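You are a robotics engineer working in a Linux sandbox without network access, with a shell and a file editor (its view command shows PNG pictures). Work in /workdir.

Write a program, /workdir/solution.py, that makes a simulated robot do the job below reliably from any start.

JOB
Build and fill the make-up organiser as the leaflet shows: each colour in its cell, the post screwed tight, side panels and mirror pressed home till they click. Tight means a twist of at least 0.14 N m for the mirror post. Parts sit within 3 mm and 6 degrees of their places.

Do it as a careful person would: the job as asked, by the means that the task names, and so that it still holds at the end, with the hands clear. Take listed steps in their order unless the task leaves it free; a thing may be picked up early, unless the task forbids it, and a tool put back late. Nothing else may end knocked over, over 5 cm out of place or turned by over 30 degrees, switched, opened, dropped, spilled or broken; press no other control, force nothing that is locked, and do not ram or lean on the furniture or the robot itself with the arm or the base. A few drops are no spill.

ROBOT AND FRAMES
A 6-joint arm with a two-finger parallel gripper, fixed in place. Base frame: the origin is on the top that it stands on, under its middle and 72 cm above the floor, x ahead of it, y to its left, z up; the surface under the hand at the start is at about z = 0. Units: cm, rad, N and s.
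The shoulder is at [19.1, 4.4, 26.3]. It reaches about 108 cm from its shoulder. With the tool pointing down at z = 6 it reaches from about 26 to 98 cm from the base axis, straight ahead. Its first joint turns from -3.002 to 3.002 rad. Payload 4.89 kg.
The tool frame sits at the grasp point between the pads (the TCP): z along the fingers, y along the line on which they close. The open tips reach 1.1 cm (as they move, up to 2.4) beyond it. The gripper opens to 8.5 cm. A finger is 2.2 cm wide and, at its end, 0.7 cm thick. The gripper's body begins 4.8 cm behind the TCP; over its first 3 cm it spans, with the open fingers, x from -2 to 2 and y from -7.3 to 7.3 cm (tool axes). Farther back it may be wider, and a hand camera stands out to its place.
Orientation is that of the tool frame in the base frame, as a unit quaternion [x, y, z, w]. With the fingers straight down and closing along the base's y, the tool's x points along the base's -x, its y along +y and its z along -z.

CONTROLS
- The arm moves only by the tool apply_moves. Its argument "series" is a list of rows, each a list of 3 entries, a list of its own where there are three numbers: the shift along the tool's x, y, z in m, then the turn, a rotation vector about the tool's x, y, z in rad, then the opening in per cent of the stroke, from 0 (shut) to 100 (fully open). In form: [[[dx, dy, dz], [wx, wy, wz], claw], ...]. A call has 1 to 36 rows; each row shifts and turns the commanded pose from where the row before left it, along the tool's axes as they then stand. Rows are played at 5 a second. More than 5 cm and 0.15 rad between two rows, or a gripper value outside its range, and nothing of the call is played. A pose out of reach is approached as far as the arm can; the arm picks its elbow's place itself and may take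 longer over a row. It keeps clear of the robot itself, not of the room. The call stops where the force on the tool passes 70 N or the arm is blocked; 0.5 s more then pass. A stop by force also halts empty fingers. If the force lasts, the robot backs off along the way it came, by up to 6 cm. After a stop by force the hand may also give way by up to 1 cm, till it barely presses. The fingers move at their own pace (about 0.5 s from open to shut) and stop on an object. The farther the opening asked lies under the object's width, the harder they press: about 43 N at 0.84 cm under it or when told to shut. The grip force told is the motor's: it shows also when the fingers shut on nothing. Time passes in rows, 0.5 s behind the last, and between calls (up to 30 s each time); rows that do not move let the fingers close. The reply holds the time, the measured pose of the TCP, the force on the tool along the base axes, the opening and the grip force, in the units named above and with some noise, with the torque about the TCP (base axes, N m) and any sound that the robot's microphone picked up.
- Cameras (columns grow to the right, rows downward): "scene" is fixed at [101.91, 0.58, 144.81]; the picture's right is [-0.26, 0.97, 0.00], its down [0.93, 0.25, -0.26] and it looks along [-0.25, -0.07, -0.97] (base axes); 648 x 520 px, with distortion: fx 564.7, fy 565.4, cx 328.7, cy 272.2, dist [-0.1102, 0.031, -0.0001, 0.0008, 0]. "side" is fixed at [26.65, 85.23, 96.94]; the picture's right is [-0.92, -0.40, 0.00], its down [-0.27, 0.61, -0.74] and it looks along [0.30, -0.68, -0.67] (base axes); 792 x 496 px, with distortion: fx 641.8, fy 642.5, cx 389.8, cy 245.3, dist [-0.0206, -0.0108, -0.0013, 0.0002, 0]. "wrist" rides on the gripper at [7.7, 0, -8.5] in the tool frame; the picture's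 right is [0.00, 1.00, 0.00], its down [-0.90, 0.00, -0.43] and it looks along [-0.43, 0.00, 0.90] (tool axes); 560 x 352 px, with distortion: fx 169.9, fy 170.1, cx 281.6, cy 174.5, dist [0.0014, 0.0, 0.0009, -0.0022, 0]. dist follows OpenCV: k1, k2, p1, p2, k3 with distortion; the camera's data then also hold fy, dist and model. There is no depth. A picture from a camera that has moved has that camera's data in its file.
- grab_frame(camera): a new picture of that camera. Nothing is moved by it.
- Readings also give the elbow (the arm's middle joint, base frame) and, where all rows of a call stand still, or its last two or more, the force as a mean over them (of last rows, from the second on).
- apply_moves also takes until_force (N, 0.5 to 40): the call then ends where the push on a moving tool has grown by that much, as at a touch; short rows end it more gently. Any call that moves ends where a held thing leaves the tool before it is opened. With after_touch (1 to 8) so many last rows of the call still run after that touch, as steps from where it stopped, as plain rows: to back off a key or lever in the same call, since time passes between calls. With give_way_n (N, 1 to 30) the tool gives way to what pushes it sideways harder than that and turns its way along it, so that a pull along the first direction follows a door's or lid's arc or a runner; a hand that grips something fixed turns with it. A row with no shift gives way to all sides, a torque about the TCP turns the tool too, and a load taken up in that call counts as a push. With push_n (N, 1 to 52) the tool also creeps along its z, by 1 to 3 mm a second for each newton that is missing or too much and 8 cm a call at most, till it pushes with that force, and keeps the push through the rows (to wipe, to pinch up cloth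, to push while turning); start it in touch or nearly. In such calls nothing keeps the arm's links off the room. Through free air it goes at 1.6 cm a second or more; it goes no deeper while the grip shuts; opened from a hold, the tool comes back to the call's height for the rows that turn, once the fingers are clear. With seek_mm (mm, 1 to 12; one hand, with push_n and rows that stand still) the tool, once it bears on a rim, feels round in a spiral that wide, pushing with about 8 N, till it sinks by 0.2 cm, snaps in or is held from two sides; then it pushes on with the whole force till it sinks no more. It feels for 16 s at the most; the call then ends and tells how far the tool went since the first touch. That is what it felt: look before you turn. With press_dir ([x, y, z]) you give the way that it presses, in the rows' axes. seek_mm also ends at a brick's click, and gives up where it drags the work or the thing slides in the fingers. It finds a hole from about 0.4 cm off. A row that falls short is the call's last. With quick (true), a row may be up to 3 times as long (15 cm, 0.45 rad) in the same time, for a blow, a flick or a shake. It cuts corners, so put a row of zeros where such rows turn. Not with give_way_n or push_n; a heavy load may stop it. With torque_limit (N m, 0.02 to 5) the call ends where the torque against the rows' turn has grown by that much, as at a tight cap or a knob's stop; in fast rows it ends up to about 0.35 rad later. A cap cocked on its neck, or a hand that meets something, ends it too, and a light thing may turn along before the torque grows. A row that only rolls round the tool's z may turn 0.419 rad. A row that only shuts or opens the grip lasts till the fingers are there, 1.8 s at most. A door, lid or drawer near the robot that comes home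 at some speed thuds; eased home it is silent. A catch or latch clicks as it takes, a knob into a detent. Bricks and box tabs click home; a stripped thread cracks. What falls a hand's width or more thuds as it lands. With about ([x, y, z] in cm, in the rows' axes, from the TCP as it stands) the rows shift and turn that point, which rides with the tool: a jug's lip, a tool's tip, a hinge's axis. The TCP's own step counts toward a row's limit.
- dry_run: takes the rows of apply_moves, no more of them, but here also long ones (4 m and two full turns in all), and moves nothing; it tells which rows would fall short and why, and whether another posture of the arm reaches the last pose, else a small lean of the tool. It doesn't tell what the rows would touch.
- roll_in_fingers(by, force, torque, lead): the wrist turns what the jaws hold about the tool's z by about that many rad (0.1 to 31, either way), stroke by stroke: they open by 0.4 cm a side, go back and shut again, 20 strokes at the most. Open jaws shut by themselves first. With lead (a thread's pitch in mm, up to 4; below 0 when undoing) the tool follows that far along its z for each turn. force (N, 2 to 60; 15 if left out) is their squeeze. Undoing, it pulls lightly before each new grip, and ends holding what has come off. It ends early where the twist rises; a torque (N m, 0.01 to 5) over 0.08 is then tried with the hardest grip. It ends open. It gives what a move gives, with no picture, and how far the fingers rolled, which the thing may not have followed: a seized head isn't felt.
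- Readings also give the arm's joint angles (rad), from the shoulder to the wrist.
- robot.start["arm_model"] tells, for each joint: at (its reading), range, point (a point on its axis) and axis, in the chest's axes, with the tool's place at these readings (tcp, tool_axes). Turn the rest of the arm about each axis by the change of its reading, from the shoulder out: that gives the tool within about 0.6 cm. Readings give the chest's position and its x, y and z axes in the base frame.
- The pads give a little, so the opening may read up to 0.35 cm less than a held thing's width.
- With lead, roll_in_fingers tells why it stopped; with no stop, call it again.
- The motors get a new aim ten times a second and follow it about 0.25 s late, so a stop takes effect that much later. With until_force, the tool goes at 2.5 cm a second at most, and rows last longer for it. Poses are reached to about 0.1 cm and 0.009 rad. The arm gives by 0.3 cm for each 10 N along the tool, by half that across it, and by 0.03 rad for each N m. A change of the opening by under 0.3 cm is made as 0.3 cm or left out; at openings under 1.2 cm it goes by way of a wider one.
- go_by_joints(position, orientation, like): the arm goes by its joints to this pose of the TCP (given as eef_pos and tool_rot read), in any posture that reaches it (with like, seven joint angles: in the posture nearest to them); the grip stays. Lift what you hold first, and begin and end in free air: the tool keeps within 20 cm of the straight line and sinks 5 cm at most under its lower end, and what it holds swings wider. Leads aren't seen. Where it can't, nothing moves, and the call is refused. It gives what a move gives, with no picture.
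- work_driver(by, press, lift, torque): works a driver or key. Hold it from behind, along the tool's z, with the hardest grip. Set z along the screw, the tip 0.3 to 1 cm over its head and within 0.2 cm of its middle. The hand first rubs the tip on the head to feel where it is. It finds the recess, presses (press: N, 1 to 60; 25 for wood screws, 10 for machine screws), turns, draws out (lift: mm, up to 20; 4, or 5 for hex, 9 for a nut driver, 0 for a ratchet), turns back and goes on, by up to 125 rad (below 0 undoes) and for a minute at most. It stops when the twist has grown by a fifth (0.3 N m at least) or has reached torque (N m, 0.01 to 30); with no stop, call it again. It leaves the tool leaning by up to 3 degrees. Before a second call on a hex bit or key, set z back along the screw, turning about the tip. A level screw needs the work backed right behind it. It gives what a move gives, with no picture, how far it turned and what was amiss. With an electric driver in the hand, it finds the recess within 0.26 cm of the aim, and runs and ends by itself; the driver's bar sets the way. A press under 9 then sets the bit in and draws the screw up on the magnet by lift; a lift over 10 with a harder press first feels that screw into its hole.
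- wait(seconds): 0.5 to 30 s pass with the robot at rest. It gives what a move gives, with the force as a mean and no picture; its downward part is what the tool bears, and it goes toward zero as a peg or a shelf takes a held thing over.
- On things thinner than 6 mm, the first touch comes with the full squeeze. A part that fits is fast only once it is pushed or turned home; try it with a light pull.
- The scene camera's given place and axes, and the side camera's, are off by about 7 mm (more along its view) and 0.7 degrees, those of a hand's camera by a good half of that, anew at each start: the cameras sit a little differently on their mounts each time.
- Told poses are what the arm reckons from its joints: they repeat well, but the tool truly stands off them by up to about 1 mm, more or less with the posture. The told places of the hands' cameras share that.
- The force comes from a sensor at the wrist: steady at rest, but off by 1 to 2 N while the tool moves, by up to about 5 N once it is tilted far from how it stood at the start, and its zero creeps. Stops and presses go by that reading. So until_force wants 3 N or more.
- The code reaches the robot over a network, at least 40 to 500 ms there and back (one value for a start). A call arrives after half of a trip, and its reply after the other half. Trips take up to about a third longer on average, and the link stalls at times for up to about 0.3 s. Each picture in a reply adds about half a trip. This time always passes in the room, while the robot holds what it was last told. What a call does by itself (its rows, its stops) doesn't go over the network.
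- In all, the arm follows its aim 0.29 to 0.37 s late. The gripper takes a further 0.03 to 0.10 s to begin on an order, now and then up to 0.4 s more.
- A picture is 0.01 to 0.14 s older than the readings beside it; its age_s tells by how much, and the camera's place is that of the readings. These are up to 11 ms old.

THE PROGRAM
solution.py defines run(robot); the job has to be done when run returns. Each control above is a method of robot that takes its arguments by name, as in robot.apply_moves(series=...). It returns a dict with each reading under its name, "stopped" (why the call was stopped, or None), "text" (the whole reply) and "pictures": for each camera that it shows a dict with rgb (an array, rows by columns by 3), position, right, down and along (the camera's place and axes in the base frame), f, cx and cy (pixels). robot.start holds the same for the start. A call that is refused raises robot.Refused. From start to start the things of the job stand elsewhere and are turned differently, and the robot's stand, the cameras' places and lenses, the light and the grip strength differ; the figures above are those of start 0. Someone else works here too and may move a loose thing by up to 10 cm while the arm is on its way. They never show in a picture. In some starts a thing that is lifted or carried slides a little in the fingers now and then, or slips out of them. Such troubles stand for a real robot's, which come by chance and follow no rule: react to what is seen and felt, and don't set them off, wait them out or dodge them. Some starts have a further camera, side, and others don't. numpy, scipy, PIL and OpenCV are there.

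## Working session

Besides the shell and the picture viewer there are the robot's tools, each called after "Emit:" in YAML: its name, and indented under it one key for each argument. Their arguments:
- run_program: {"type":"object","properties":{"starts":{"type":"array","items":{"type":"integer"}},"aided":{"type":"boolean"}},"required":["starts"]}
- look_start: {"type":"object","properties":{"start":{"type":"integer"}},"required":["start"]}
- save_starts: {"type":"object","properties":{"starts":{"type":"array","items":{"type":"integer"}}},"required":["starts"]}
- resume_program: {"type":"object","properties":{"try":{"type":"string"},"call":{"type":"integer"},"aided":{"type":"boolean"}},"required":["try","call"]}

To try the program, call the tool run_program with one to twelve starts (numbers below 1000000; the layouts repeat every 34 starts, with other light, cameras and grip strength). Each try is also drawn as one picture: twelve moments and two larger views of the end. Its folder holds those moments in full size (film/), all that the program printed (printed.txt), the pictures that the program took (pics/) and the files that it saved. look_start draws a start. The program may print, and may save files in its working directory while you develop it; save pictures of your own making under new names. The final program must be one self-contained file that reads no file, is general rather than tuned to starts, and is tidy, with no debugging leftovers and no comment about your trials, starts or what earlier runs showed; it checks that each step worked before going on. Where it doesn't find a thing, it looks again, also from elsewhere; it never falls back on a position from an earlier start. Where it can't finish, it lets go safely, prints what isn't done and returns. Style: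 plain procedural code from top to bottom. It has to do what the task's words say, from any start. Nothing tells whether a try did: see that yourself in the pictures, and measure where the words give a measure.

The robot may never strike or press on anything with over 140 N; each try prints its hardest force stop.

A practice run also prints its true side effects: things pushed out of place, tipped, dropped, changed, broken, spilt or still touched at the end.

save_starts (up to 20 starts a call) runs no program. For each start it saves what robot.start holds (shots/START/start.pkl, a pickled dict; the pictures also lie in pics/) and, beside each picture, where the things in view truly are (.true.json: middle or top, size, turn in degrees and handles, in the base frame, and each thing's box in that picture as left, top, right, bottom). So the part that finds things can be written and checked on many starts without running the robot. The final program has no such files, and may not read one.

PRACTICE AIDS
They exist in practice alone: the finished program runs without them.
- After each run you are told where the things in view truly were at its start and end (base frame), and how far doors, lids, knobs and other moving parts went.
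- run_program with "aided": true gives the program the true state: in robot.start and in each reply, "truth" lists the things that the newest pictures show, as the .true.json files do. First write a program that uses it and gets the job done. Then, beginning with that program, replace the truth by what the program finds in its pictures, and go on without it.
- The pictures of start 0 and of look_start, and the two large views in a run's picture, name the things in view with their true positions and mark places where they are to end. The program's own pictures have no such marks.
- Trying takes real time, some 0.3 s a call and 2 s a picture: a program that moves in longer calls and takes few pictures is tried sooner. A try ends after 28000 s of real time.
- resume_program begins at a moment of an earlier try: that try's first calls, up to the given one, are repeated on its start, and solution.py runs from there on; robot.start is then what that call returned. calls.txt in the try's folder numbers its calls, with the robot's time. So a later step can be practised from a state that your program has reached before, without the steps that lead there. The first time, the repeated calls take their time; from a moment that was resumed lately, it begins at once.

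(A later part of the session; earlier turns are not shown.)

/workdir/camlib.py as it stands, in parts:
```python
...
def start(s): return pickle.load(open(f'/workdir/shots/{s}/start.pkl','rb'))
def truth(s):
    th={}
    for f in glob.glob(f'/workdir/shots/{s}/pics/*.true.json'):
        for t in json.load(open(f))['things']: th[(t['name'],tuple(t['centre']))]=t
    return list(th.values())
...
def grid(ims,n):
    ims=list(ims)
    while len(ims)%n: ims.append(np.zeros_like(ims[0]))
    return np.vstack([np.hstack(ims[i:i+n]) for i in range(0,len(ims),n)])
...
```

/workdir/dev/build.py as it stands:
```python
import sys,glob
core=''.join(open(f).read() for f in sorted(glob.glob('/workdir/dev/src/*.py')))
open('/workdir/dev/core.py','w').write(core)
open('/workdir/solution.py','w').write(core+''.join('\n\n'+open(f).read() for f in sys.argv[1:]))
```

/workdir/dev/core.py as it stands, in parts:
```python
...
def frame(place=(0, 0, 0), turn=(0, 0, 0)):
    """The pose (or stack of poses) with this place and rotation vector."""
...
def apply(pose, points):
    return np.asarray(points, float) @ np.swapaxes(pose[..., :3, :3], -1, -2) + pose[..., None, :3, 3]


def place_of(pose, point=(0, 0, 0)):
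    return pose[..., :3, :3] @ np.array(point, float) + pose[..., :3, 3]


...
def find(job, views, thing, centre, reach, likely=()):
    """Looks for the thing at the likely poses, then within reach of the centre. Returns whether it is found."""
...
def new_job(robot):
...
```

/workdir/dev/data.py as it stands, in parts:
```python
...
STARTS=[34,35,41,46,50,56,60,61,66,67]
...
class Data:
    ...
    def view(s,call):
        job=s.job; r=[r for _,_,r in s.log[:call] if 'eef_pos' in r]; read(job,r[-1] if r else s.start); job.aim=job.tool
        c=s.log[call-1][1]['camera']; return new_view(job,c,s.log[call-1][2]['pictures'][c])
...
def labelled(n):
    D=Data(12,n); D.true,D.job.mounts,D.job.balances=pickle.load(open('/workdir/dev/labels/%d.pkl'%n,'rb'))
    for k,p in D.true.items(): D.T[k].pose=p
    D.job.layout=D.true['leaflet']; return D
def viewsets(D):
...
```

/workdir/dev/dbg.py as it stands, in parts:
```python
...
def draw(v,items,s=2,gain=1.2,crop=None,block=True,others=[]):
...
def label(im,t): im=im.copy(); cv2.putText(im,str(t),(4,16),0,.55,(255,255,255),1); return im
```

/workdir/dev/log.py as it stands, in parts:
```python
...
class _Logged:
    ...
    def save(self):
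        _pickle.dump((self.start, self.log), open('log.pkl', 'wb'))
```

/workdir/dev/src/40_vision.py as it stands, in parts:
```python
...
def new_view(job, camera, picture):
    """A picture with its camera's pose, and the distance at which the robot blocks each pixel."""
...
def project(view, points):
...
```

```bash
cd /workdir; ls runs; cat runs/011_start9/trace.txt | head -220; cat dev/dbg.py; cat camlib.py | head -60
```

```text
002_start1
004_start9
005_start9
006_start9
007_start9
008_start9
009_start9
010_start0
010_start12
010_start22
010_start33
011_start12
011_start9
012_start34
012_start35
012_start41
012_start46
012_start50
012_start56
012_start60
012_start61
012_start66
012_start67
   1     0  find base 0.71  [-0.  0.  0.] up 1.00 1s
  10    22  find base 0.30 [1.35 0.  ] [-0.  0.  0.] up 1.00 2s
  20    39  find left board 0.29  [-30.1   -1.87   0.01] up 1.00 1s
  20    39  find left board 0.48 [0.   3.14] [-30.1   -1.87   0.01] up 1.00 1s
  20    39  find long divider 0.76  [-29.79   8.64   0.86] up 1.00 0s
  20    39  find left short divider 0.39  [-21.5    0.87   0.87] up 1.00 2s
  20    39  find right short divider 0.46  [-38.54   1.32   0.87] up 1.00 2s
  20    39  find red bottle 0.48  [-30.4  -12.37   0.88] up 1.00 2s
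  20    39  find pink bottle 0.31  [-33.07   1.2    0.87] up 1.00 2s
  20    39  find orange bottle 0.57  [-22.5  -13.5    0.88] up 1.00 2s
  20    39  find blue bottle 0.45  [-26.98   1.04   0.87] up 1.00 2s
  20    39  find teal bottle 0.52  [-40.68 -12.     0.88] up 1.00 2s
  20    39  find yellow bottle 0.49  [-24.54  -7.62   0.88] up 1.00 2s
  20    39  find right board 0.35  [30.58 -2.46 -0.02] up 1.00 1s
  20    39  find left side panel 0.54  [21.54 -2.44  0.85] up 1.00 2s
  20    39  find right side panel 0.55  [26.54 -2.45  0.85] up 1.00 0s
  20    39  find top panel 0.59  [ 24.46 -13.32   1.64] up 1.00 3s
  20    39  find drawer 0.48  [ 39.74 -12.81   0.84] up 1.00 4s
  20    39  find brush cup 0.81  [39.55  0.1   0.84] up 1.00 2s
  20    39  find ring dish 0.49  [32.26 -2.43  0.84] up 1.00 2s
  20    39  find mirror post 0.61  [22.05  7.58  0.85] up 1.00 3s
  20    39  find mirror 0.50  [35.56  7.54  0.84] up 1.00 4s
  20    39  plan 0.18 final 0 0 [0.  0.  1.4]
  24    75  find long divider 0.64 [0.03 0.  ] [-29.83   8.63   0.86] up 1.00 0s
  24    75  plan 0.14 final 0 0 [0.  0.  1.4]
  26    80  feel 6 short 0.00 miss [-0.02 -0.09  0.15] F [-0.2, 0.3, 0.6] 
  27    82  took True 0.4 28.6
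  28    83 !! advance it slipped out of the fingers
  32    90  find long divider 0.30 [1.56 0.  ] [-29.77   8.69   1.79] up 1.00 1s
  32    90  plan 0.04 final 0 0 [0.  0.  1.4]
  36    96  find long divider 0.40 [0.83 0.1 ] [-29.81   8.93   0.97] up 0.99 1s
  36    96  plan 0.26 final 6 0 [0.  0.  1.4]
  38   104  feel 6 short 0.00 miss [ 0.04 -0.04  0.07] F [-1.0, -0.1, 0.2] 
  39   105  took True 0.4 29.2
  43   111  base True [ 0.01 -0.01 -0.  ]
  43   111  hold [-0.06  0.2   0.  ] 0.35 
  45   116  feel 9 short 0.00 miss [ 0.06 -0.    0.2 ] F [-2.3, 0.7, 4.1] 
  53   124  base True [ 0.03  0.   -0.  ]
  53   124  find long divider 0.39 [0.14 0.  ] [-8.1  -1.86  1.4 ] up 1.00 1s
  53   124 == long divider done
  53   124  plan 0.18 final 0 0 [1.9 0.  1.4]
  57   131  find left short divider 0.26 [0.36 0.01] [-21.5    1.22   0.86] up 1.00 1s
  57   131 !! take it does not show where it was
  61   138  find left short divider 0.46 [0.05 0.01] [-21.51   1.17   0.86] up 1.00 1s
  61   138  plan 0.19 final 0 0 [1.9 0.  1.4]
  65   145  find left short divider 0.37 [0.03 0.  ] [-21.54   1.17   0.86] up 1.00 1s
  65   145  plan 0.14 final 0 0 [1.9 0.  1.4]
  67   152  feel 6 short 0.00 miss [-0.04 -0.02  0.14] F [-0.2, 0.5, -0.2] 
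  68   153  took True 0.4 28.9
  73   159  base True [-0.02 -0.01  0.01]
  73   159  hold [-0.05 -0.04  0.02] 0.36 
  75   164  feel 9 short 0.00 miss [0.05 0.06 0.1 ] F [-1.1, 0.5, 2.7] 
  83   172  base True [0.01 0.   0.  ]
  83   172  find left short divider 0.47 [0.04 0.01] [-10.    -1.98   1.39] up 1.00 1s
  83   172 == left short divider done
  83   172  plan 0.14 final 0 0 [1.9 0.  1.4]
  87   178  find right short divider 0.39 [0.43 0.01] [-38.49   1.79   0.89] up 1.00 1s
  87   178  plan 0.15 final 0 0 [1.9 0.  1.4]
  89   185  feel 6 short 0.00 miss [0.01 0.   0.06] F [-0.8, -0.2, 0.3] 
  90   186  took True 0.4 28.9
  95   194  base True [-0.02 -0.01 -0.  ]
  95   194  hold [0.09 0.05 0.09] 0.40 TAKEN
  97   198  feel 9 short 2.08 miss [ 0.04 -0.02 -0.  ] F [-0.3, -0.2, 0.8] 
 100   204  feel 9 short 2.07 miss [ 0.02 -0.06 -0.  ] F [0.1, 0.4, 1.2] 
 103   209  feel 9 short 2.08 miss [-0.07 -0.02 -0.  ] F [-0.8, 0.6, 0.9] 
 106   214  feel 9 short 2.11 miss [-0.01 -0.08 -0.  ] F [-0.9, 0.5, 0.7] 
 109   220  feel 9 short 2.04 miss [-0.05 -0.09 -0.  ] F [-0.4, 0.1, 1.1] 
 112   223  base True [-0.01 -0.   -0.  ]
 112   223  hold [ 0.07  0.05 -0.24] 0.43 TAKEN
 114   228  feel 9 short 1.39 miss [-0.13 -0.17 -0.  ] F [0.1, -0.1, 0.4] 
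 118   235  feel 9 short 1.31 miss [ 0.08 -0.06 -0.  ] F [0.4, 0.2, 0.0] 
 121   242  feel 9 short 1.27 miss [-0.04 -0.02 -0.  ] F [-0.7, 0.5, 0.8] 
 124   247  feel 9 short 2.25 miss [-0.01 -0.03 -0.  ] F [-0.1, 1.2, -0.2] 
 128   254  feel 9 short 1.27 miss [0.06 0.02 0.  ] F [0.0, 0.4, 0.9] 
 131   257  base True [ 0.03 -0.02 -0.01]
 131   257  hold [ 0.58 -0.22 -0.01] 0.42 TAKEN
 133   262  feel 9 short 1.28 miss [0.14 0.12 0.  ] F [1.5, 2.6, 0.7] 
 136   268  feel 9 short 2.75 miss [-0.09  0.01  0.  ] F [-0.3, 0.0, 0.8] 
 139   272  feel 9 short 2.76 miss [-0.02 -0.07 -0.  ] F [0.0, 0.3, 0.5] 
 142   277  feel 9 short 2.70 miss [0.01 0.   0.  ] F [0.3, 0.5, 1.4] 
 145   282  feel 9 short 1.27 miss [-0.08 -0.12 -0.  ] F [-0.1, -0.3, 1.2] 
 146   284 !! insert it does not go in
 148   290  feel 4 short 1.20 miss [-0.09 -0.04  0.  ] F [-0.6, 0.1, 1.5] 
 155   300  find right short divider 0.46 [0.67 0.  ] [ -8.96 -13.17  -0.  ] up 1.00 1s
 155   300  plan 0.04 final 0 0 [1.9 0.  1.4]
 159   306  find right short divider 0.38 [0.01 0.  ] [ -8.96 -13.18  -0.  ] up 1.00 1s
 159   306  plan 0.00 final 0 0 [1.9 0.  1.4]
 161   313  feel 6 short 0.00 miss [-0.09 -0.06  0.1 ] F [0.0, 0.3, 0.7] 
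 162   314  took True 0.4 28.7
 167   320  base True [ 0.    0.12 -0.03]
 167   320  hold [-0.12  0.14 -0.03] 0.59 
 169   326  feel 9 short 0.00 miss [-0.01 -0.01  0.14] F [-1.5, 0.5, 2.8] 
 177   334  base True [-0.01 -0.03  0.01]
 177   334  find right short divider 0.36 [0.04 0.01] [-6.19 -1.89  1.4 ] up 1.00 1s
 177   334 == right short divider done
 177   334  plan 0.00 final 0 0 [0.  0.  3.4]
 182   340  find left side panel 0.58 [0.04 0.  ] [21.49 -2.41  0.83] up 1.00 0s
 182   340  plan 0.00 final 0 0 [0.  0.  3.4]
 184   346  feel 6 short 0.00 miss [0.06 0.02 0.09] F [-0.4, 0.0, -0.1] 
 185   348  took True 0.61 31.8
 189   353  base True [ 0.01  0.03 -0.  ]
 189   353  hold [-0.03  0.13 -0.02] 0.52 
 191   357  feel 9 short 0.70 miss [0.05 0.03 0.  ] F [-0.9, -0.2, 0.5] 
 196   362  pressed [0.5, -0.2, 1.6, 7.6, 12.6, 18.1]
 204   370  base True [ 0.01 -0.03 -0.  ]
 204   370  find left side panel 0.79 [0.04 0.  ] [ 0.21 -2.58  0.6 ] up 1.00 0s
 204   370 == left side panel done
 204   370  plan 0.01 final 0 0 [0.  0.  3.4]
 208   375  find right side panel 0.46 [0.03 0.  ] [26.5  -2.44  0.82] up 1.00 1s
 208   375  plan 0.00 final 0 0 [0.  0.  3.4]
 210   382  feel 6 short 0.00 miss [-0.01 -0.03  0.06] F [0.5, -0.3, -0.3] 
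 211   383  took True 0.61 31.4
 216   389  base True [-0.03  0.04 -0.  ]
 216   389  hold [ 0.47 -0.33 -0.09] 0.40 TAKEN
 219   393  feel 9 short 1.44 miss [0.17 0.14 0.  ] F [1.9, 4.2, -0.3] snap
 222   397  feel 9 short 1.44 miss [0.06 0.01 0.  ] F [0.6, 0.1, 1.2] 
 226   402  feel 9 short 1.42 miss [-0.    0.07  0.  ] F [-1.2, 4.6, 1.6] 
 230   406  feel 9 short 1.44 miss [ 0.03 -0.07 -0.  ] F [1.8, 3.1, 0.1] 
 234   411  feel 9 short 1.42 miss [-0.01 -0.06 -0.  ] F [-2.2, -3.0, 1.0] 
 237   413  find base 0.19 [0.54 0.01] [-0.  0.  0.] up 1.00 1s
 237   413  base True [0.13 0.63 0.15]
 237   413  hold [ 0.17 -0.24 -0.04] 0.32 TAKEN
 240   418  feel 9 short 1.68 miss [0.09 0.11 0.  ] F [-1.6, 1.1, -5.1] 
 245   424  feel 9 short 1.67 miss [0.11 0.04 0.  ] F [-0.6, -0.5, -4.7] 
 250   429  feel 9 short 1.64 miss [-0.18  0.07  0.  ] F [0.3, -0.6, -4.8] 
 255   434  feel 9 short 1.63 miss [0.   0.17 0.  ] F [0.1, 0.1, -4.5] 
 260   440  feel 9 short 1.64 miss [-0.   -0.09 -0.  ] F [1.0, -2.2, -4.6] 
 265   444  find base 0.21 [0.61 0.02] [-0.  0.  0.] up 1.00 1s
 265   444  base True [0.26 0.65 0.21]
 265   444  hold [-0.39  0.34 -0.16] 0.31 TAKEN
 268   449  feel 9 short 1.08 miss [-0.08  0.03  0.  ] F [-1.0, 2.4, -5.4] 
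 271   453  feel 9 short 1.11 miss [-0.09  0.01 -0.  ] F [0.3, -0.4, -5.5] 
 274   457  feel 9 short 1.10 miss [-0.06  0.03  0.  ] F [-0.4, 0.2, -5.3] 
 278   462  feel 9 short 1.11 miss [0.02 0.06 0.  ] F [1.6, 1.5, -4.3] 
 281   466  feel 9 short 1.13 miss [-0.06  0.06  0.  ] F [0.0, 1.1, -6.0] 
 282   467 !! insert it does not go in
 284   473  feel 4 short 1.83 miss [-0.03 -0.06  0.  ] F [0.5, 0.8, 1.8] 
 291   482  find right side panel 0.14  [ -9.87 -15.     1.03] up 1.00 1s
 291   482  find long divider 0.13  [-8.11 -1.86  1.4 ] up 1.00 1s
 291   482  find right short divider 0.17 [1.11 0.12] [-5.96 -3.11  1.56] up 0.99 1s
 295   491  find right side panel 0.27 [13.54  0.58] [-1.   -4.09  3.9 ] up 0.84 2s
 299   499  find right side panel 0.27 [4.83 1.59] [ 2.25 -6.9   6.56] up -0.01 1s
 299   499  find long divider 0.39 [0.56 2.98] [-7.64 -2.38  4.48] up -0.99 2s
 303   508  find right side panel 0.38 [11.8   1.72] [15.1  -4.32  1.71] up 0.90 2s
 307   516  find right side panel 0.32 [8.17 0.08] [ 7.09 -4.31  1.36] up 0.88 1s
 307   516  plan 0.21 STAGE 14 15 [0.   1.   2.51]
 311   521  find right side panel 0.36 [1.98 1.78] [ 4.46 -0.38  2.26] up 0.14 1s
 311   521  took False 8.53 0.0
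 311   521 == right side panel on
 311   521 !! plan there is no way to take it
 315   528  find right side panel 0.27 [0.39 0.02] [ 4.12 -0.39  2.15] up 0.12 1s
 319   534  find right side panel 0.43 [0.24 0.2 ] [ 4.32 -0.31  2.32] up 0.01 2s
 323   542  find right side panel 0.29 [0.28 0.19] [ 4.14 -0.38  2.17] up 0.14 1s
 327   550  find right side panel 0.32 [6.94 1.57] [ 8.02 -4.58  2.2 ] up -0.00 2s
 331   559  find right side panel 0.27 [6.74 1.56] [ 4.36 -0.31  2.46] up 0.11 1s
 335   566  find right side panel 0.44 [0.52 0.23] [ 4.81 -0.29  2.52] up 0.00 3s
 339   576  find right side panel 0.30 [0.65 0.15] [ 4.16 -0.39  2.15] up 0.15 1s
 343   583  find right side panel 0.34 [0.21 0.08] [ 4.06 -0.32  2.11] up 0.16 2s
 347   592  find right side panel 0.30 [0.15 0.03] [ 4.09 -0.42  2.1 ] up 0.16 1s
 347   592 !! plan there is no way to take it
 351   599  find right side panel 0.37 [0.07 0.  ] [ 4.13 -0.36  2.11] up 0.16 1s
 351   599 !! plan there is no way to take it
 355   606  find right side panel 0.29 [0.08 0.07] [ 4.11 -0.39  2.15] up 0.13 1s
 359   612  find right side panel 0.45 [0.25 0.2 ] [ 4.33 -0.32  2.35] up 0.00 2s
 363   620  find right side panel 0.29 [0.24 0.21] [ 4.14 -0.39  2.1 ] up 0.15 1s
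 367   628  find right side panel 0.37 [8.13 1.49] [14.96 -4.3   1.76] up 0.18 3s
 371   637  find right side panel 0.24 [7.7 0.2] [ 7.33 -4.46  1.56] up 0.10 1s
 375   644  find right side panel 0.43 [1.61 0.31] [ 7.89 -3.2   2.72] up -0.00 3s
 379   654  find right side panel 0.26 [6.6  1.17] [ 1.02 -0.55  8.74] up -0.92 1s
 383   662  find right side panel 0.33 [11.11  2.24] [ 6.96 -4.61  2.38] up 0.25 2s
 387   670  find right side panel 0.22 [5.74 0.14] [ 1.48 -3.19  2.02] up 0.35 1s
 391   677  find right side panel 0.25 [9.13 1.52] [-2.16  5.77  2.48] up 0.28 2s
 395   685  find right side panel 0.21 [0.43 0.11] [-2.54  5.85  2.71] up 0.20 1s
 399   694  find right side panel 0.32 [19.51  1.92] [ -9.61 -15.22  -0.37] up 1.00 2s
 403   702  find right side panel 0.38 [0.39 0.  ] [ -9.76 -15.2   -0.01] up 1.00 1s
 403   702  find right short divider 0.11  [-6.2  -1.89  1.4 ] up 1.00 1s
 403   702  plan 0.00 final 0 0 [0.  0.  3.4]
 408   709  find right side panel 0.29 [0.03 0.  ] [ -9.77 -15.17  -0.01] up 1.00 1s
 408   709 !! take it does not show where it was
 412   715  find right side panel 0.38 [0.03 0.01] [ -9.74 -15.17  -0.01] up 1.00 1s
 412   715  plan 0.04 final 0 0 [0.  0.  3.4]
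 416   721  find right side panel 0.48 [0.03 0.  ] [ -9.77 -15.18  -0.01] up 1.00 1s
 416   721  find left short divider 0.10  [-10.01  -1.98   1.39] up 1.00 1s
 416   721  find right short divider 0.12  [-6.2  -1.89  1.4 ] up 1.00 1s
 416   721  plan 0.00 final 0 0 [0.  0.  3.4]
 418   731  feel 6 short 0.00 miss [-0.    0.01  0.11] F [-0.5, 0.2, 0.6] 
 419   732  took True 0.61 31.5
 423   738  base True [ 0.37 -0.53 -0.07]
 423   738  hold [ 0.05  0.1  -0.04] 0.60 
 425   742  feel 9 short 0.00 miss [-0.01 -0.    0.24] F [-1.2, 0.2, 5.8] 
 426   743  pressed [-0.3, 0.0, 0.7, 5.8, 11.4]
 434   751  base True [-0.   -0.01 -0.  ]
 434   751  find right side panel 0.74 [0.05 0.01] [ 6.59 -2.63  0.6 ] up 1.00 0s
 434   751 == right side panel done
 434   751  plan 0.15 final 0 0 [0.   0.   0.15]
 438   756  find top panel 0.65 [0.05 0.  ] [ 23.3  -14.7    1.61] up 1.00 0s
 438   756  find ring dish 0.15  [31.39 -4.05  0.83] up 1.00 1s
 438   756  plan 0.13 final 0 0 [0.   0.   0.15]
 440   762  feel 6 short 0.00 miss [0.   0.03 0.07] F [-0.5, 0.2, 0.2] 
 441   764  took True 5.8 33.0
 445   770  base True [-0.02  0.03 -0.01]
 445   770  hold [-0.01  0.11 -0.02] 0.55 
 447   774  feel 9 short 0.00 miss [0.04 0.04 0.13] F [-1.1, 0.7, 0.3] 
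 455   781  base True [ 0.02  0.01 -0.  ]
 455   781  find top panel 0.72 [0.11 0.  ] [ 3.47 -2.68  5.4 ] up 1.00 0s
 455   781 == top panel done
 455   781  plan 0.18 final 0 0 [ 0.  -1.7  1.3]
 459   787  find drawer 0.27 [0.08 0.01] [ 38.6  -14.52   0.83] up 1.00 1s
 459   787 !! take it does not show where it was
 463   794  find drawer 0.46 [0.03 0.  ] [ 38.63 -14.51   0.83] up 1.00 1s
 463   794  plan 0.17 final 0 0 [ 0.  -1.7  1.3]
 467   800  find drawer 0.27 [0.03 0.  ] [ 38.6  -14.53   0.83] up 1.00 1s
 467   800 !! take it does not show where it was
 471   807  find drawer 0.50 [0.03 0.  ] [ 38.64 -14.53   0.83] up 1.00 2s
 471   807  plan 0.17 final 0 0 [ 0.  -1.7  1.3]
 475   814  find drawer 0.25 [0.03 0.  ] [ 38.61 -14.53   0.83] up 1.00 1s
 475   814 !! take it does not show where it was
 479   820  find drawer 0.48 [0.03 0.  ] [ 38.63 -14.54   0.83] up 1.00 1s
 479   820  plan 0.17 final 0 0 [ 0.  -1.7  1.3]
 483   827  find drawer 0.26 [0.02 0.  ] [ 38.62 -14.54   0.83] up 1.00 1s
import sys,pickle,time; sys.path[:0]=['/workdir','/workdir/dev']
from core import *
import camlib
from camlib import save,grid,start,truth
np.set_printoptions(suppress=True,linewidth=200,precision=3)
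def draw(v,items,s=2,gain=1.2,crop=None,block=True,others=[]):
    im=np.clip(v.soft*gain,0,255).astype(np.uint8)
    if block:
        m=(v.blocked[:im.shape[0],:im.shape[1]]<500).astype(np.uint8); e=m-cv2.erode(m,np.ones((3,3),np.uint8)); im[e>0]=(255,0,255)
    im=cv2.resize(im,None,fx=s,fy=s,interpolation=cv2.INTER_CUBIC)
    for t,p in items:
        for q in (seen_edges(v,t,p,others)[1]+.5)*s-.5: cv2.circle(im,(int(round(q[0])),int(round(q[1]))),1 if s>2 else 0,(0,255,255),-1)
    if crop:
        t,p=items[0]; c=(project(v,place_of(p,t.middle))*s).astype(int)
        im=cv2.copyMakeBorder(im,crop,crop,crop,crop,0); c=np.clip(c,0,[im.shape[1]-2*crop,im.shape[0]-2*crop]); im=im[c[1]+crop//2:c[1]+crop//2+crop,c[0]+crop//2:c[0]+crop//2+crop]
    return im
import glob
def load(run,s=None):
    d=glob.glob('/workdir/runs/%03d_start%s'%(run,'*' if s is None else s))[0]
    st,log=pickle.load(open(d+'/log.pkl','rb'))
    job=Record(arm=arm_model(st),mounts=dict(wrist=np.eye(4),scene=np.eye(4)),things=[],held=None,clicked=False,unseen=[]); read(job,st); V={}
    for i,(n,kw,r) in enumerate(log,1):
        if 'eef_pos' in r: read(job,r)
        elif n=='grab_frame': V[i]=new_view(job,kw['camera'],r['pictures'][kw['camera']])
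    return job,V,log
def zoomv(v,x0,y0,w,h,s,gain=1.2): return cv2.resize(np.clip(v.soft[y0:y0+h,x0:x0+w]*gain,0,255).astype(np.uint8),None,fx=s,fy=s,interpolation=cv2.INTER_CUBIC)
def label(im,t): im=im.copy(); cv2.putText(im,str(t),(4,16),0,.55,(255,255,255),1); return im
import numpy as np, cv2, pickle, json, glob
def proj(c,P):
    P=np.asarray(P,float); d=P-np.asarray(c['position'])
    x=d@np.asarray(c['right']); y=d@np.asarray(c['down']); z=d@np.asarray(c['along'])
    x=x/z;y=y/z; k1,k2,p1,p2,k3=c['dist']; r=x*x+y*y
    f=1+r*(k1+r*(k2+r*k3))
    return np.stack([c['f']*(x*f+2*p1*x*y+p2*(r+2*x*x))+c['cx'], c['fy']*(y*f+p1*(r+2*y*y)+2*p2*x*y)+c['cy']],-1)
def ortho(c,o,ex,ey,w,h,s):
    u,v=np.meshgrid((np.arange(int(w*s))+.5)/s,(np.arange(int(h*s))+.5)/s)
    P=np.asarray(o)+u[...,None]*np.asarray(ex)+v[...,None]*np.asarray(ey)
    m=proj(c,P).astype(np.float32)
    return cv2.remap(c['rgb'],m[...,0],m[...,1],cv2.INTER_CUBIC)
def start(s): return pickle.load(open(f'/workdir/shots/{s}/start.pkl','rb'))
def truth(s):
    th={}
    for f in glob.glob(f'/workdir/shots/{s}/pics/*.true.json'):
        for t in json.load(open(f))['things']: th[(t['name'],tuple(t['centre']))]=t
    return list(th.values())
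def save(p,rgb): cv2.imwrite(p,rgb[...,::-1])
def grid(ims,n):
    ims=list(ims)
    while len(ims)%n: ims.append(np.zeros_like(ims[0]))
    return np.vstack([np.hstack(ims[i:i+n]) for i in range(0,len(ims),n)])
O9=np.array([60.1,-13.4,0]);EX=np.array([-1,1,0])/2**.5;EY=np.array([-1,-1,0])/2**.5;EZ=np.array([0,0,1.])
def orth9(p,u0,u1,v0,v1,z,s,ticks=True):
    im=ortho(p,O9+u0*EX+v1*EY+z*EZ,EX,-EY,u1-u0,v1-v0,s).copy()
    if ticks:
        for u in range(int(np.ceil(u0)),int(u1)+1):
            x=int((u-u0)*s); cv2.line(im,(x,0),(x,8),(255,255,255)); cv2.putText(im,str(u),(x-8,22),0,.45,(255,255,255))
        for v in range(int(np.ceil(v0)),int(v1)+1):
            y=int((v1-v)*s); cv2.line(im,(0,y),(8,y),(255,255,255)); cv2.putText(im,str(v),(10,y+4),0,.45,(255,255,255))
    return im
def plane9(p,o,ea,eb,a0,a1,b0,b1,s,gain=1.3):
    W=lambda q:q[0]*EX+q[1]*EY+q[2]*EZ
    ea=W(ea);eb=W(eb);o=O9+W(o)
    im=ortho(p,o+a0*ea+b1*eb,ea,-eb,a1-a0,b1-b0,s)
    im=np.clip(im*float(gain),0,255).astype(np.uint8)
    for u in range(int(np.ceil(a0)),int(a1)+1):
        x=int((u-a0)*s); cv2.line(im,(x,0),(x,8),(255,255,255)); cv2.putText(im,str(u),(x-8,22),0,.45,(255,255,255))
    for v in range(int(np.ceil(b0)),int(b1)+1):
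        y=int((b1-v)*s); cv2.line(im,(0,y),(8,y),(255,255,255)); cv2.putText(im,str(v),(10,y+4),0,.45,(255,255,255))
    return im
def zoom(p,x0,y0,w,h,s,gain=1.3):
    return cv2.resize(np.clip(p['rgb'][y0:y0+h,x0:x0+w]*float(gain),0,255).astype(np.uint8),None,fx=s,fy=s,interpolation=cv2.INTER_CUBIC)
```

```bash
cd /workdir/dev; python build.py; cat > lf.py <<'E'
from dbg import *
ims=[]
for s in range(34):
    try: st=start(s)
    except Exception: continue
    b=[t for t in truth(s) if t['name']=='organiser base'][0]
    if s==0: print(b)
    job=new_job(Record(start=st))
    v=new_view(job,'scene',st['pictures']['scene'])
    find(job,[v],job.base,30*X,75)
    P=job.base.pose@frame((0,27.4,13.2),-0.53*X)
    u,w=np.meshgrid(np.linspace(6,24,200),np.linspace(1,-17,200))
    pts=apply(P,np.stack([u,0*u-1.5,w],-1).reshape(-1,3)).reshape(200,200,3)
    im=cv2.remap(st['pictures']['scene']['rgb'],project(v,pts).astype(np.float32),None,cv2.INTER_CUBIC)
    ims.append(label(im,s))
save('/tmp/a.png',grid(ims,7))
E
python lf.py
```

```text
{'name': 'organiser base', 'centre': [60.4, -13.6, 1.8], 'size': [29.6, 13.4, 3.6], 'yaw': 133.0, 'tilt': 0, 'foot_top_z': [0.0, 3.6], 'box': [258, 205, 379, 300]}
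```

View /tmp/a.png

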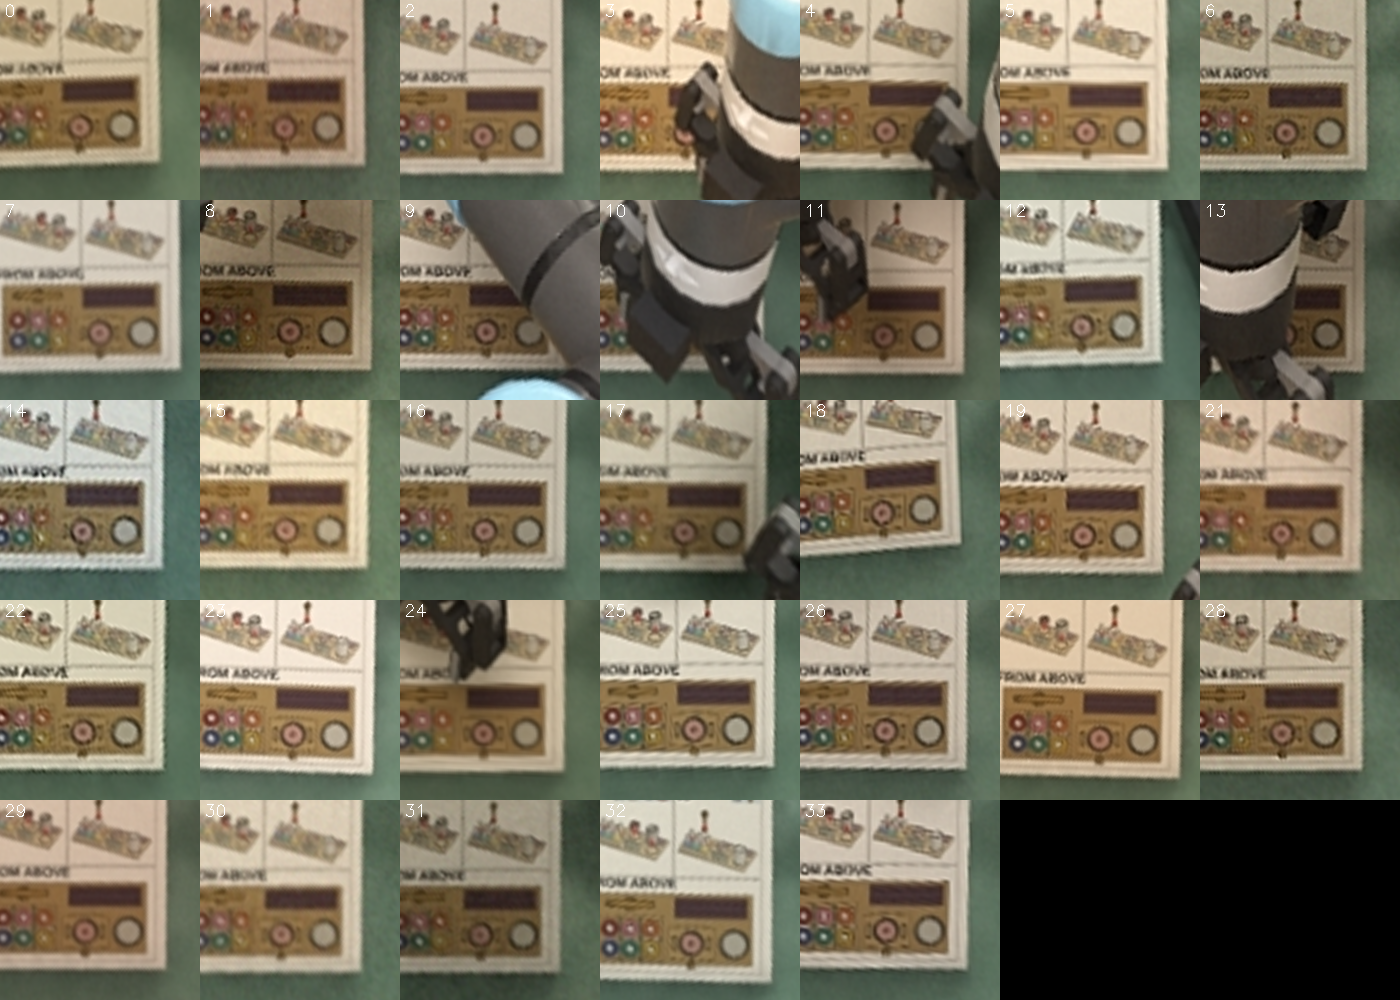

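```bash
cd /workdir/dev; cat e5.py e6.py; cat > p1.py <<'E'
from data import *
ims=[]
for n in STARTS:
    D=labelled(n); L=inv(D.job.layout)
    print(n,n%34,'robot in layout',place_of(L,(0,0,0)).round(0))
    for p in D.job.parts:
        if p.pose[2,2]<0.99 or abs(p.pose[2,3]-0.86)>0.1:
            print('   ',p.name,place_of(L@p.pose,p.middle).round(1),'axis',(L@p.pose)[:3,2].round(2),'lowest',apply(p.pose,p.edges[0])[:,2].min().round(2))
    for kind,what,fs in viewsets(D):
        if kind=='odd' and n in (56,67,61):
            for f in fs: ims.append(label(draw(D.view(f),[(D.T[what],D.T[what].pose)],s=3,crop=330),'%d %s'%(n,what)))
save('/tmp/a.png',grid(ims,4))
E
python p1.py
```

```text
from data import *
import multiprocessing as mp
CASES='34:survey:drawer 34:survey:brush 34:take:ring 34:locate:mirror 35:survey:mirror 35:take:brush 35:take:ring 41:survey:drawer 41:take:brush 41:take:ring 41:locate:mirror 56:odd:blue 56:locate:top 60:survey:drawer 60:odd:teal 60:locate:mirror 61:survey:top 61:survey:drawer 66:survey:mirror 67:survey:top 67:odd:orange 67:locate:top 67:take:drawer'.split()
def setup(c):
    n,kind,nm=c.split(':'); D=labelled(int(n)); job=D.job
    kind,name,fs=[x for x in viewsets(D) if x[0]==kind and x[1].startswith(nm) and (nm!='mirror' or x[1]=='mirror')][0]
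    V=[D.view(f) for f in fs]; p=D.T[name]; true=D.true[name]
    if kind=='survey':
        order=[x for x in sorted(job.parts,key=lambda part: not len(part.seats))]
        for x in order[order.index(p):]: x.pose=None
        centre,reach=place_of(job.layout,30*p.board.side*X),26
    else: centre,reach=place_of(true,p.middle)+(1.3,-.8,0),8
    p.pose=None
    return job,V,p,true,centre,reach
def one(c):
    job,V,p,true,centre,reach=setup(c); o=standing(job,p)
    bare=[unclaimed(v,o,centre,1.4*reach) for v in V]; C=candidates(job,bare,p,centre,reach,40)
    e=np.array([misplacement(p,q,true) for q in C]); k=np.argsort(e[:,0]+2*e[:,1])[:3]
    return c+' '+' | '.join('#%d %.1f/%.2f -> %s'%(i,*e[i],misplacement(p,settled(V,p,C[i],o),true).round(2)) for i in k)+' near ranks %s'%np.where(e[:,0]<2.5)[0][:3]
if __name__=='__main__':
    with mp.Pool(2) as P: print('\n'.join(P.map(one,CASES)))
from e5 import *
def one(c):
    job,V,p,true,centre,reach=setup(c); o=standing(job,p); t=time.time(); find(job,V,p,centre,reach); t=time.time()-t
    e=(9,9) if p.pose is None else misplacement(p,p.pose,true)
    return '%s %.2f/%.2f e %.1f/%.2f %.0fs%s'%(c,p.merit,merit(job,V,p,settled(V,p,true,o),o),*e,t,' BAD' if e[0]>.45 or e[1]>.15 else '')
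if __name__=='__main__':
    with mp.Pool(2) as P: print('\n'.join(P.map(one,sys.argv[1:] or CASES,1)))
34 0 robot in layout [51. 34. -0.]
    top panel [ 22.2 -11.5   2.4] axis [-0.24 -0.01  0.97] lowest 0.59
    drawer [ 40.  -14.9   2.7] axis [-0.01 -0.2   0.98] lowest 0.03
    teal bottle [-47.4 -11.6   1.5] axis [-1.   -0.04  0.02] lowest -0.09
35 1 robot in layout [52. 33.  0.]
    top panel [ 22.7 -12.5   2.4] axis [-0.  0.  1.] lowest 1.7
    brush cup [49.1 -2.3  2.4] axis [ 1.   -0.05  0.01] lowest -0.07
41 7 robot in layout [53. 34. -0.]
    orange bottle [-10.6 -12.5   1.5] axis [ 1.    0.01 -0.  ] lowest 0.04
    brush cup [45.9 -5.9  4.1] axis [0.28 0.03 0.96] lowest -0.01
46 12 robot in layout [47. 29. -0.]
    top panel [ 28.3 -14.5   2. ] axis [ 0.01 -0.27  0.96] lowest -0.04
    orange bottle [-47.6 -10.9   1.6] axis [-1.   -0.02 -0.03] lowest 0.03
50 16 robot in layout [52. 33. -0.]
    top panel [ 17.7 -14.9   1.6] axis [-0.16 -0.09  0.98] lowest 0.02
    teal bottle [-48.   -6.1   1.5] axis [-1.   -0.01 -0.02] lowest 0.02
56 22 robot in layout [52. 33.  0.]
    top panel [ 23.7 -17.5   1.4] axis [-0.03 -0.2   0.98] lowest 0.06
    blue bottle [-41.3 -22.5   1.2] axis [-0.02 -0.87 -0.49] lowest -1.11
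60 26 robot in layout [52. 33. -0.]
    top panel [ 21.3 -16.3   1.7] axis [-0.   -0.28  0.96] lowest 0.09
    drawer [ 39.3 -17.2   2.6] axis [ 0.02 -0.19  0.98] lowest -0.01
    teal bottle [-47.2 -16.3   1.5] axis [-1.   -0.01 -0.03] lowest 0.02
61 27 robot in layout [54. 37. -0.]
    top panel [ 20.4 -13.3   2. ] axis [-0.16 -0.16  0.97] lowest 0.13
    yellow bottle [-46.5 -15.    1.5] axis [-1.    0.01 -0.02] lowest 0.01
66 32 robot in layout [53. 32.  0.]
    top panel [ 18.3 -13.6   1.7] axis [-0.2   0.01  0.98] lowest 0.0
    orange bottle [-13.1 -11.2   1.5] axis [ 0.99 -0.11  0.03] lowest -0.09
    yellow bottle [-48.1 -11.3   1.6] axis [-1.    0.09 -0.03] lowest 0.1
67 33 robot in layout [52. 33. -0.]
    top panel [ 24.8 -17.3   1.7] axis [ 0.05 -0.19  0.98] lowest 0.02
    orange bottle [-35.6 -22.4   1.2] axis [ 0.05 -0.86 -0.51] lowest -1.21
    yellow bottle [-16.3  -6.    3.7] axis [0.43 0.03 0.9 ] lowest -0.06
```

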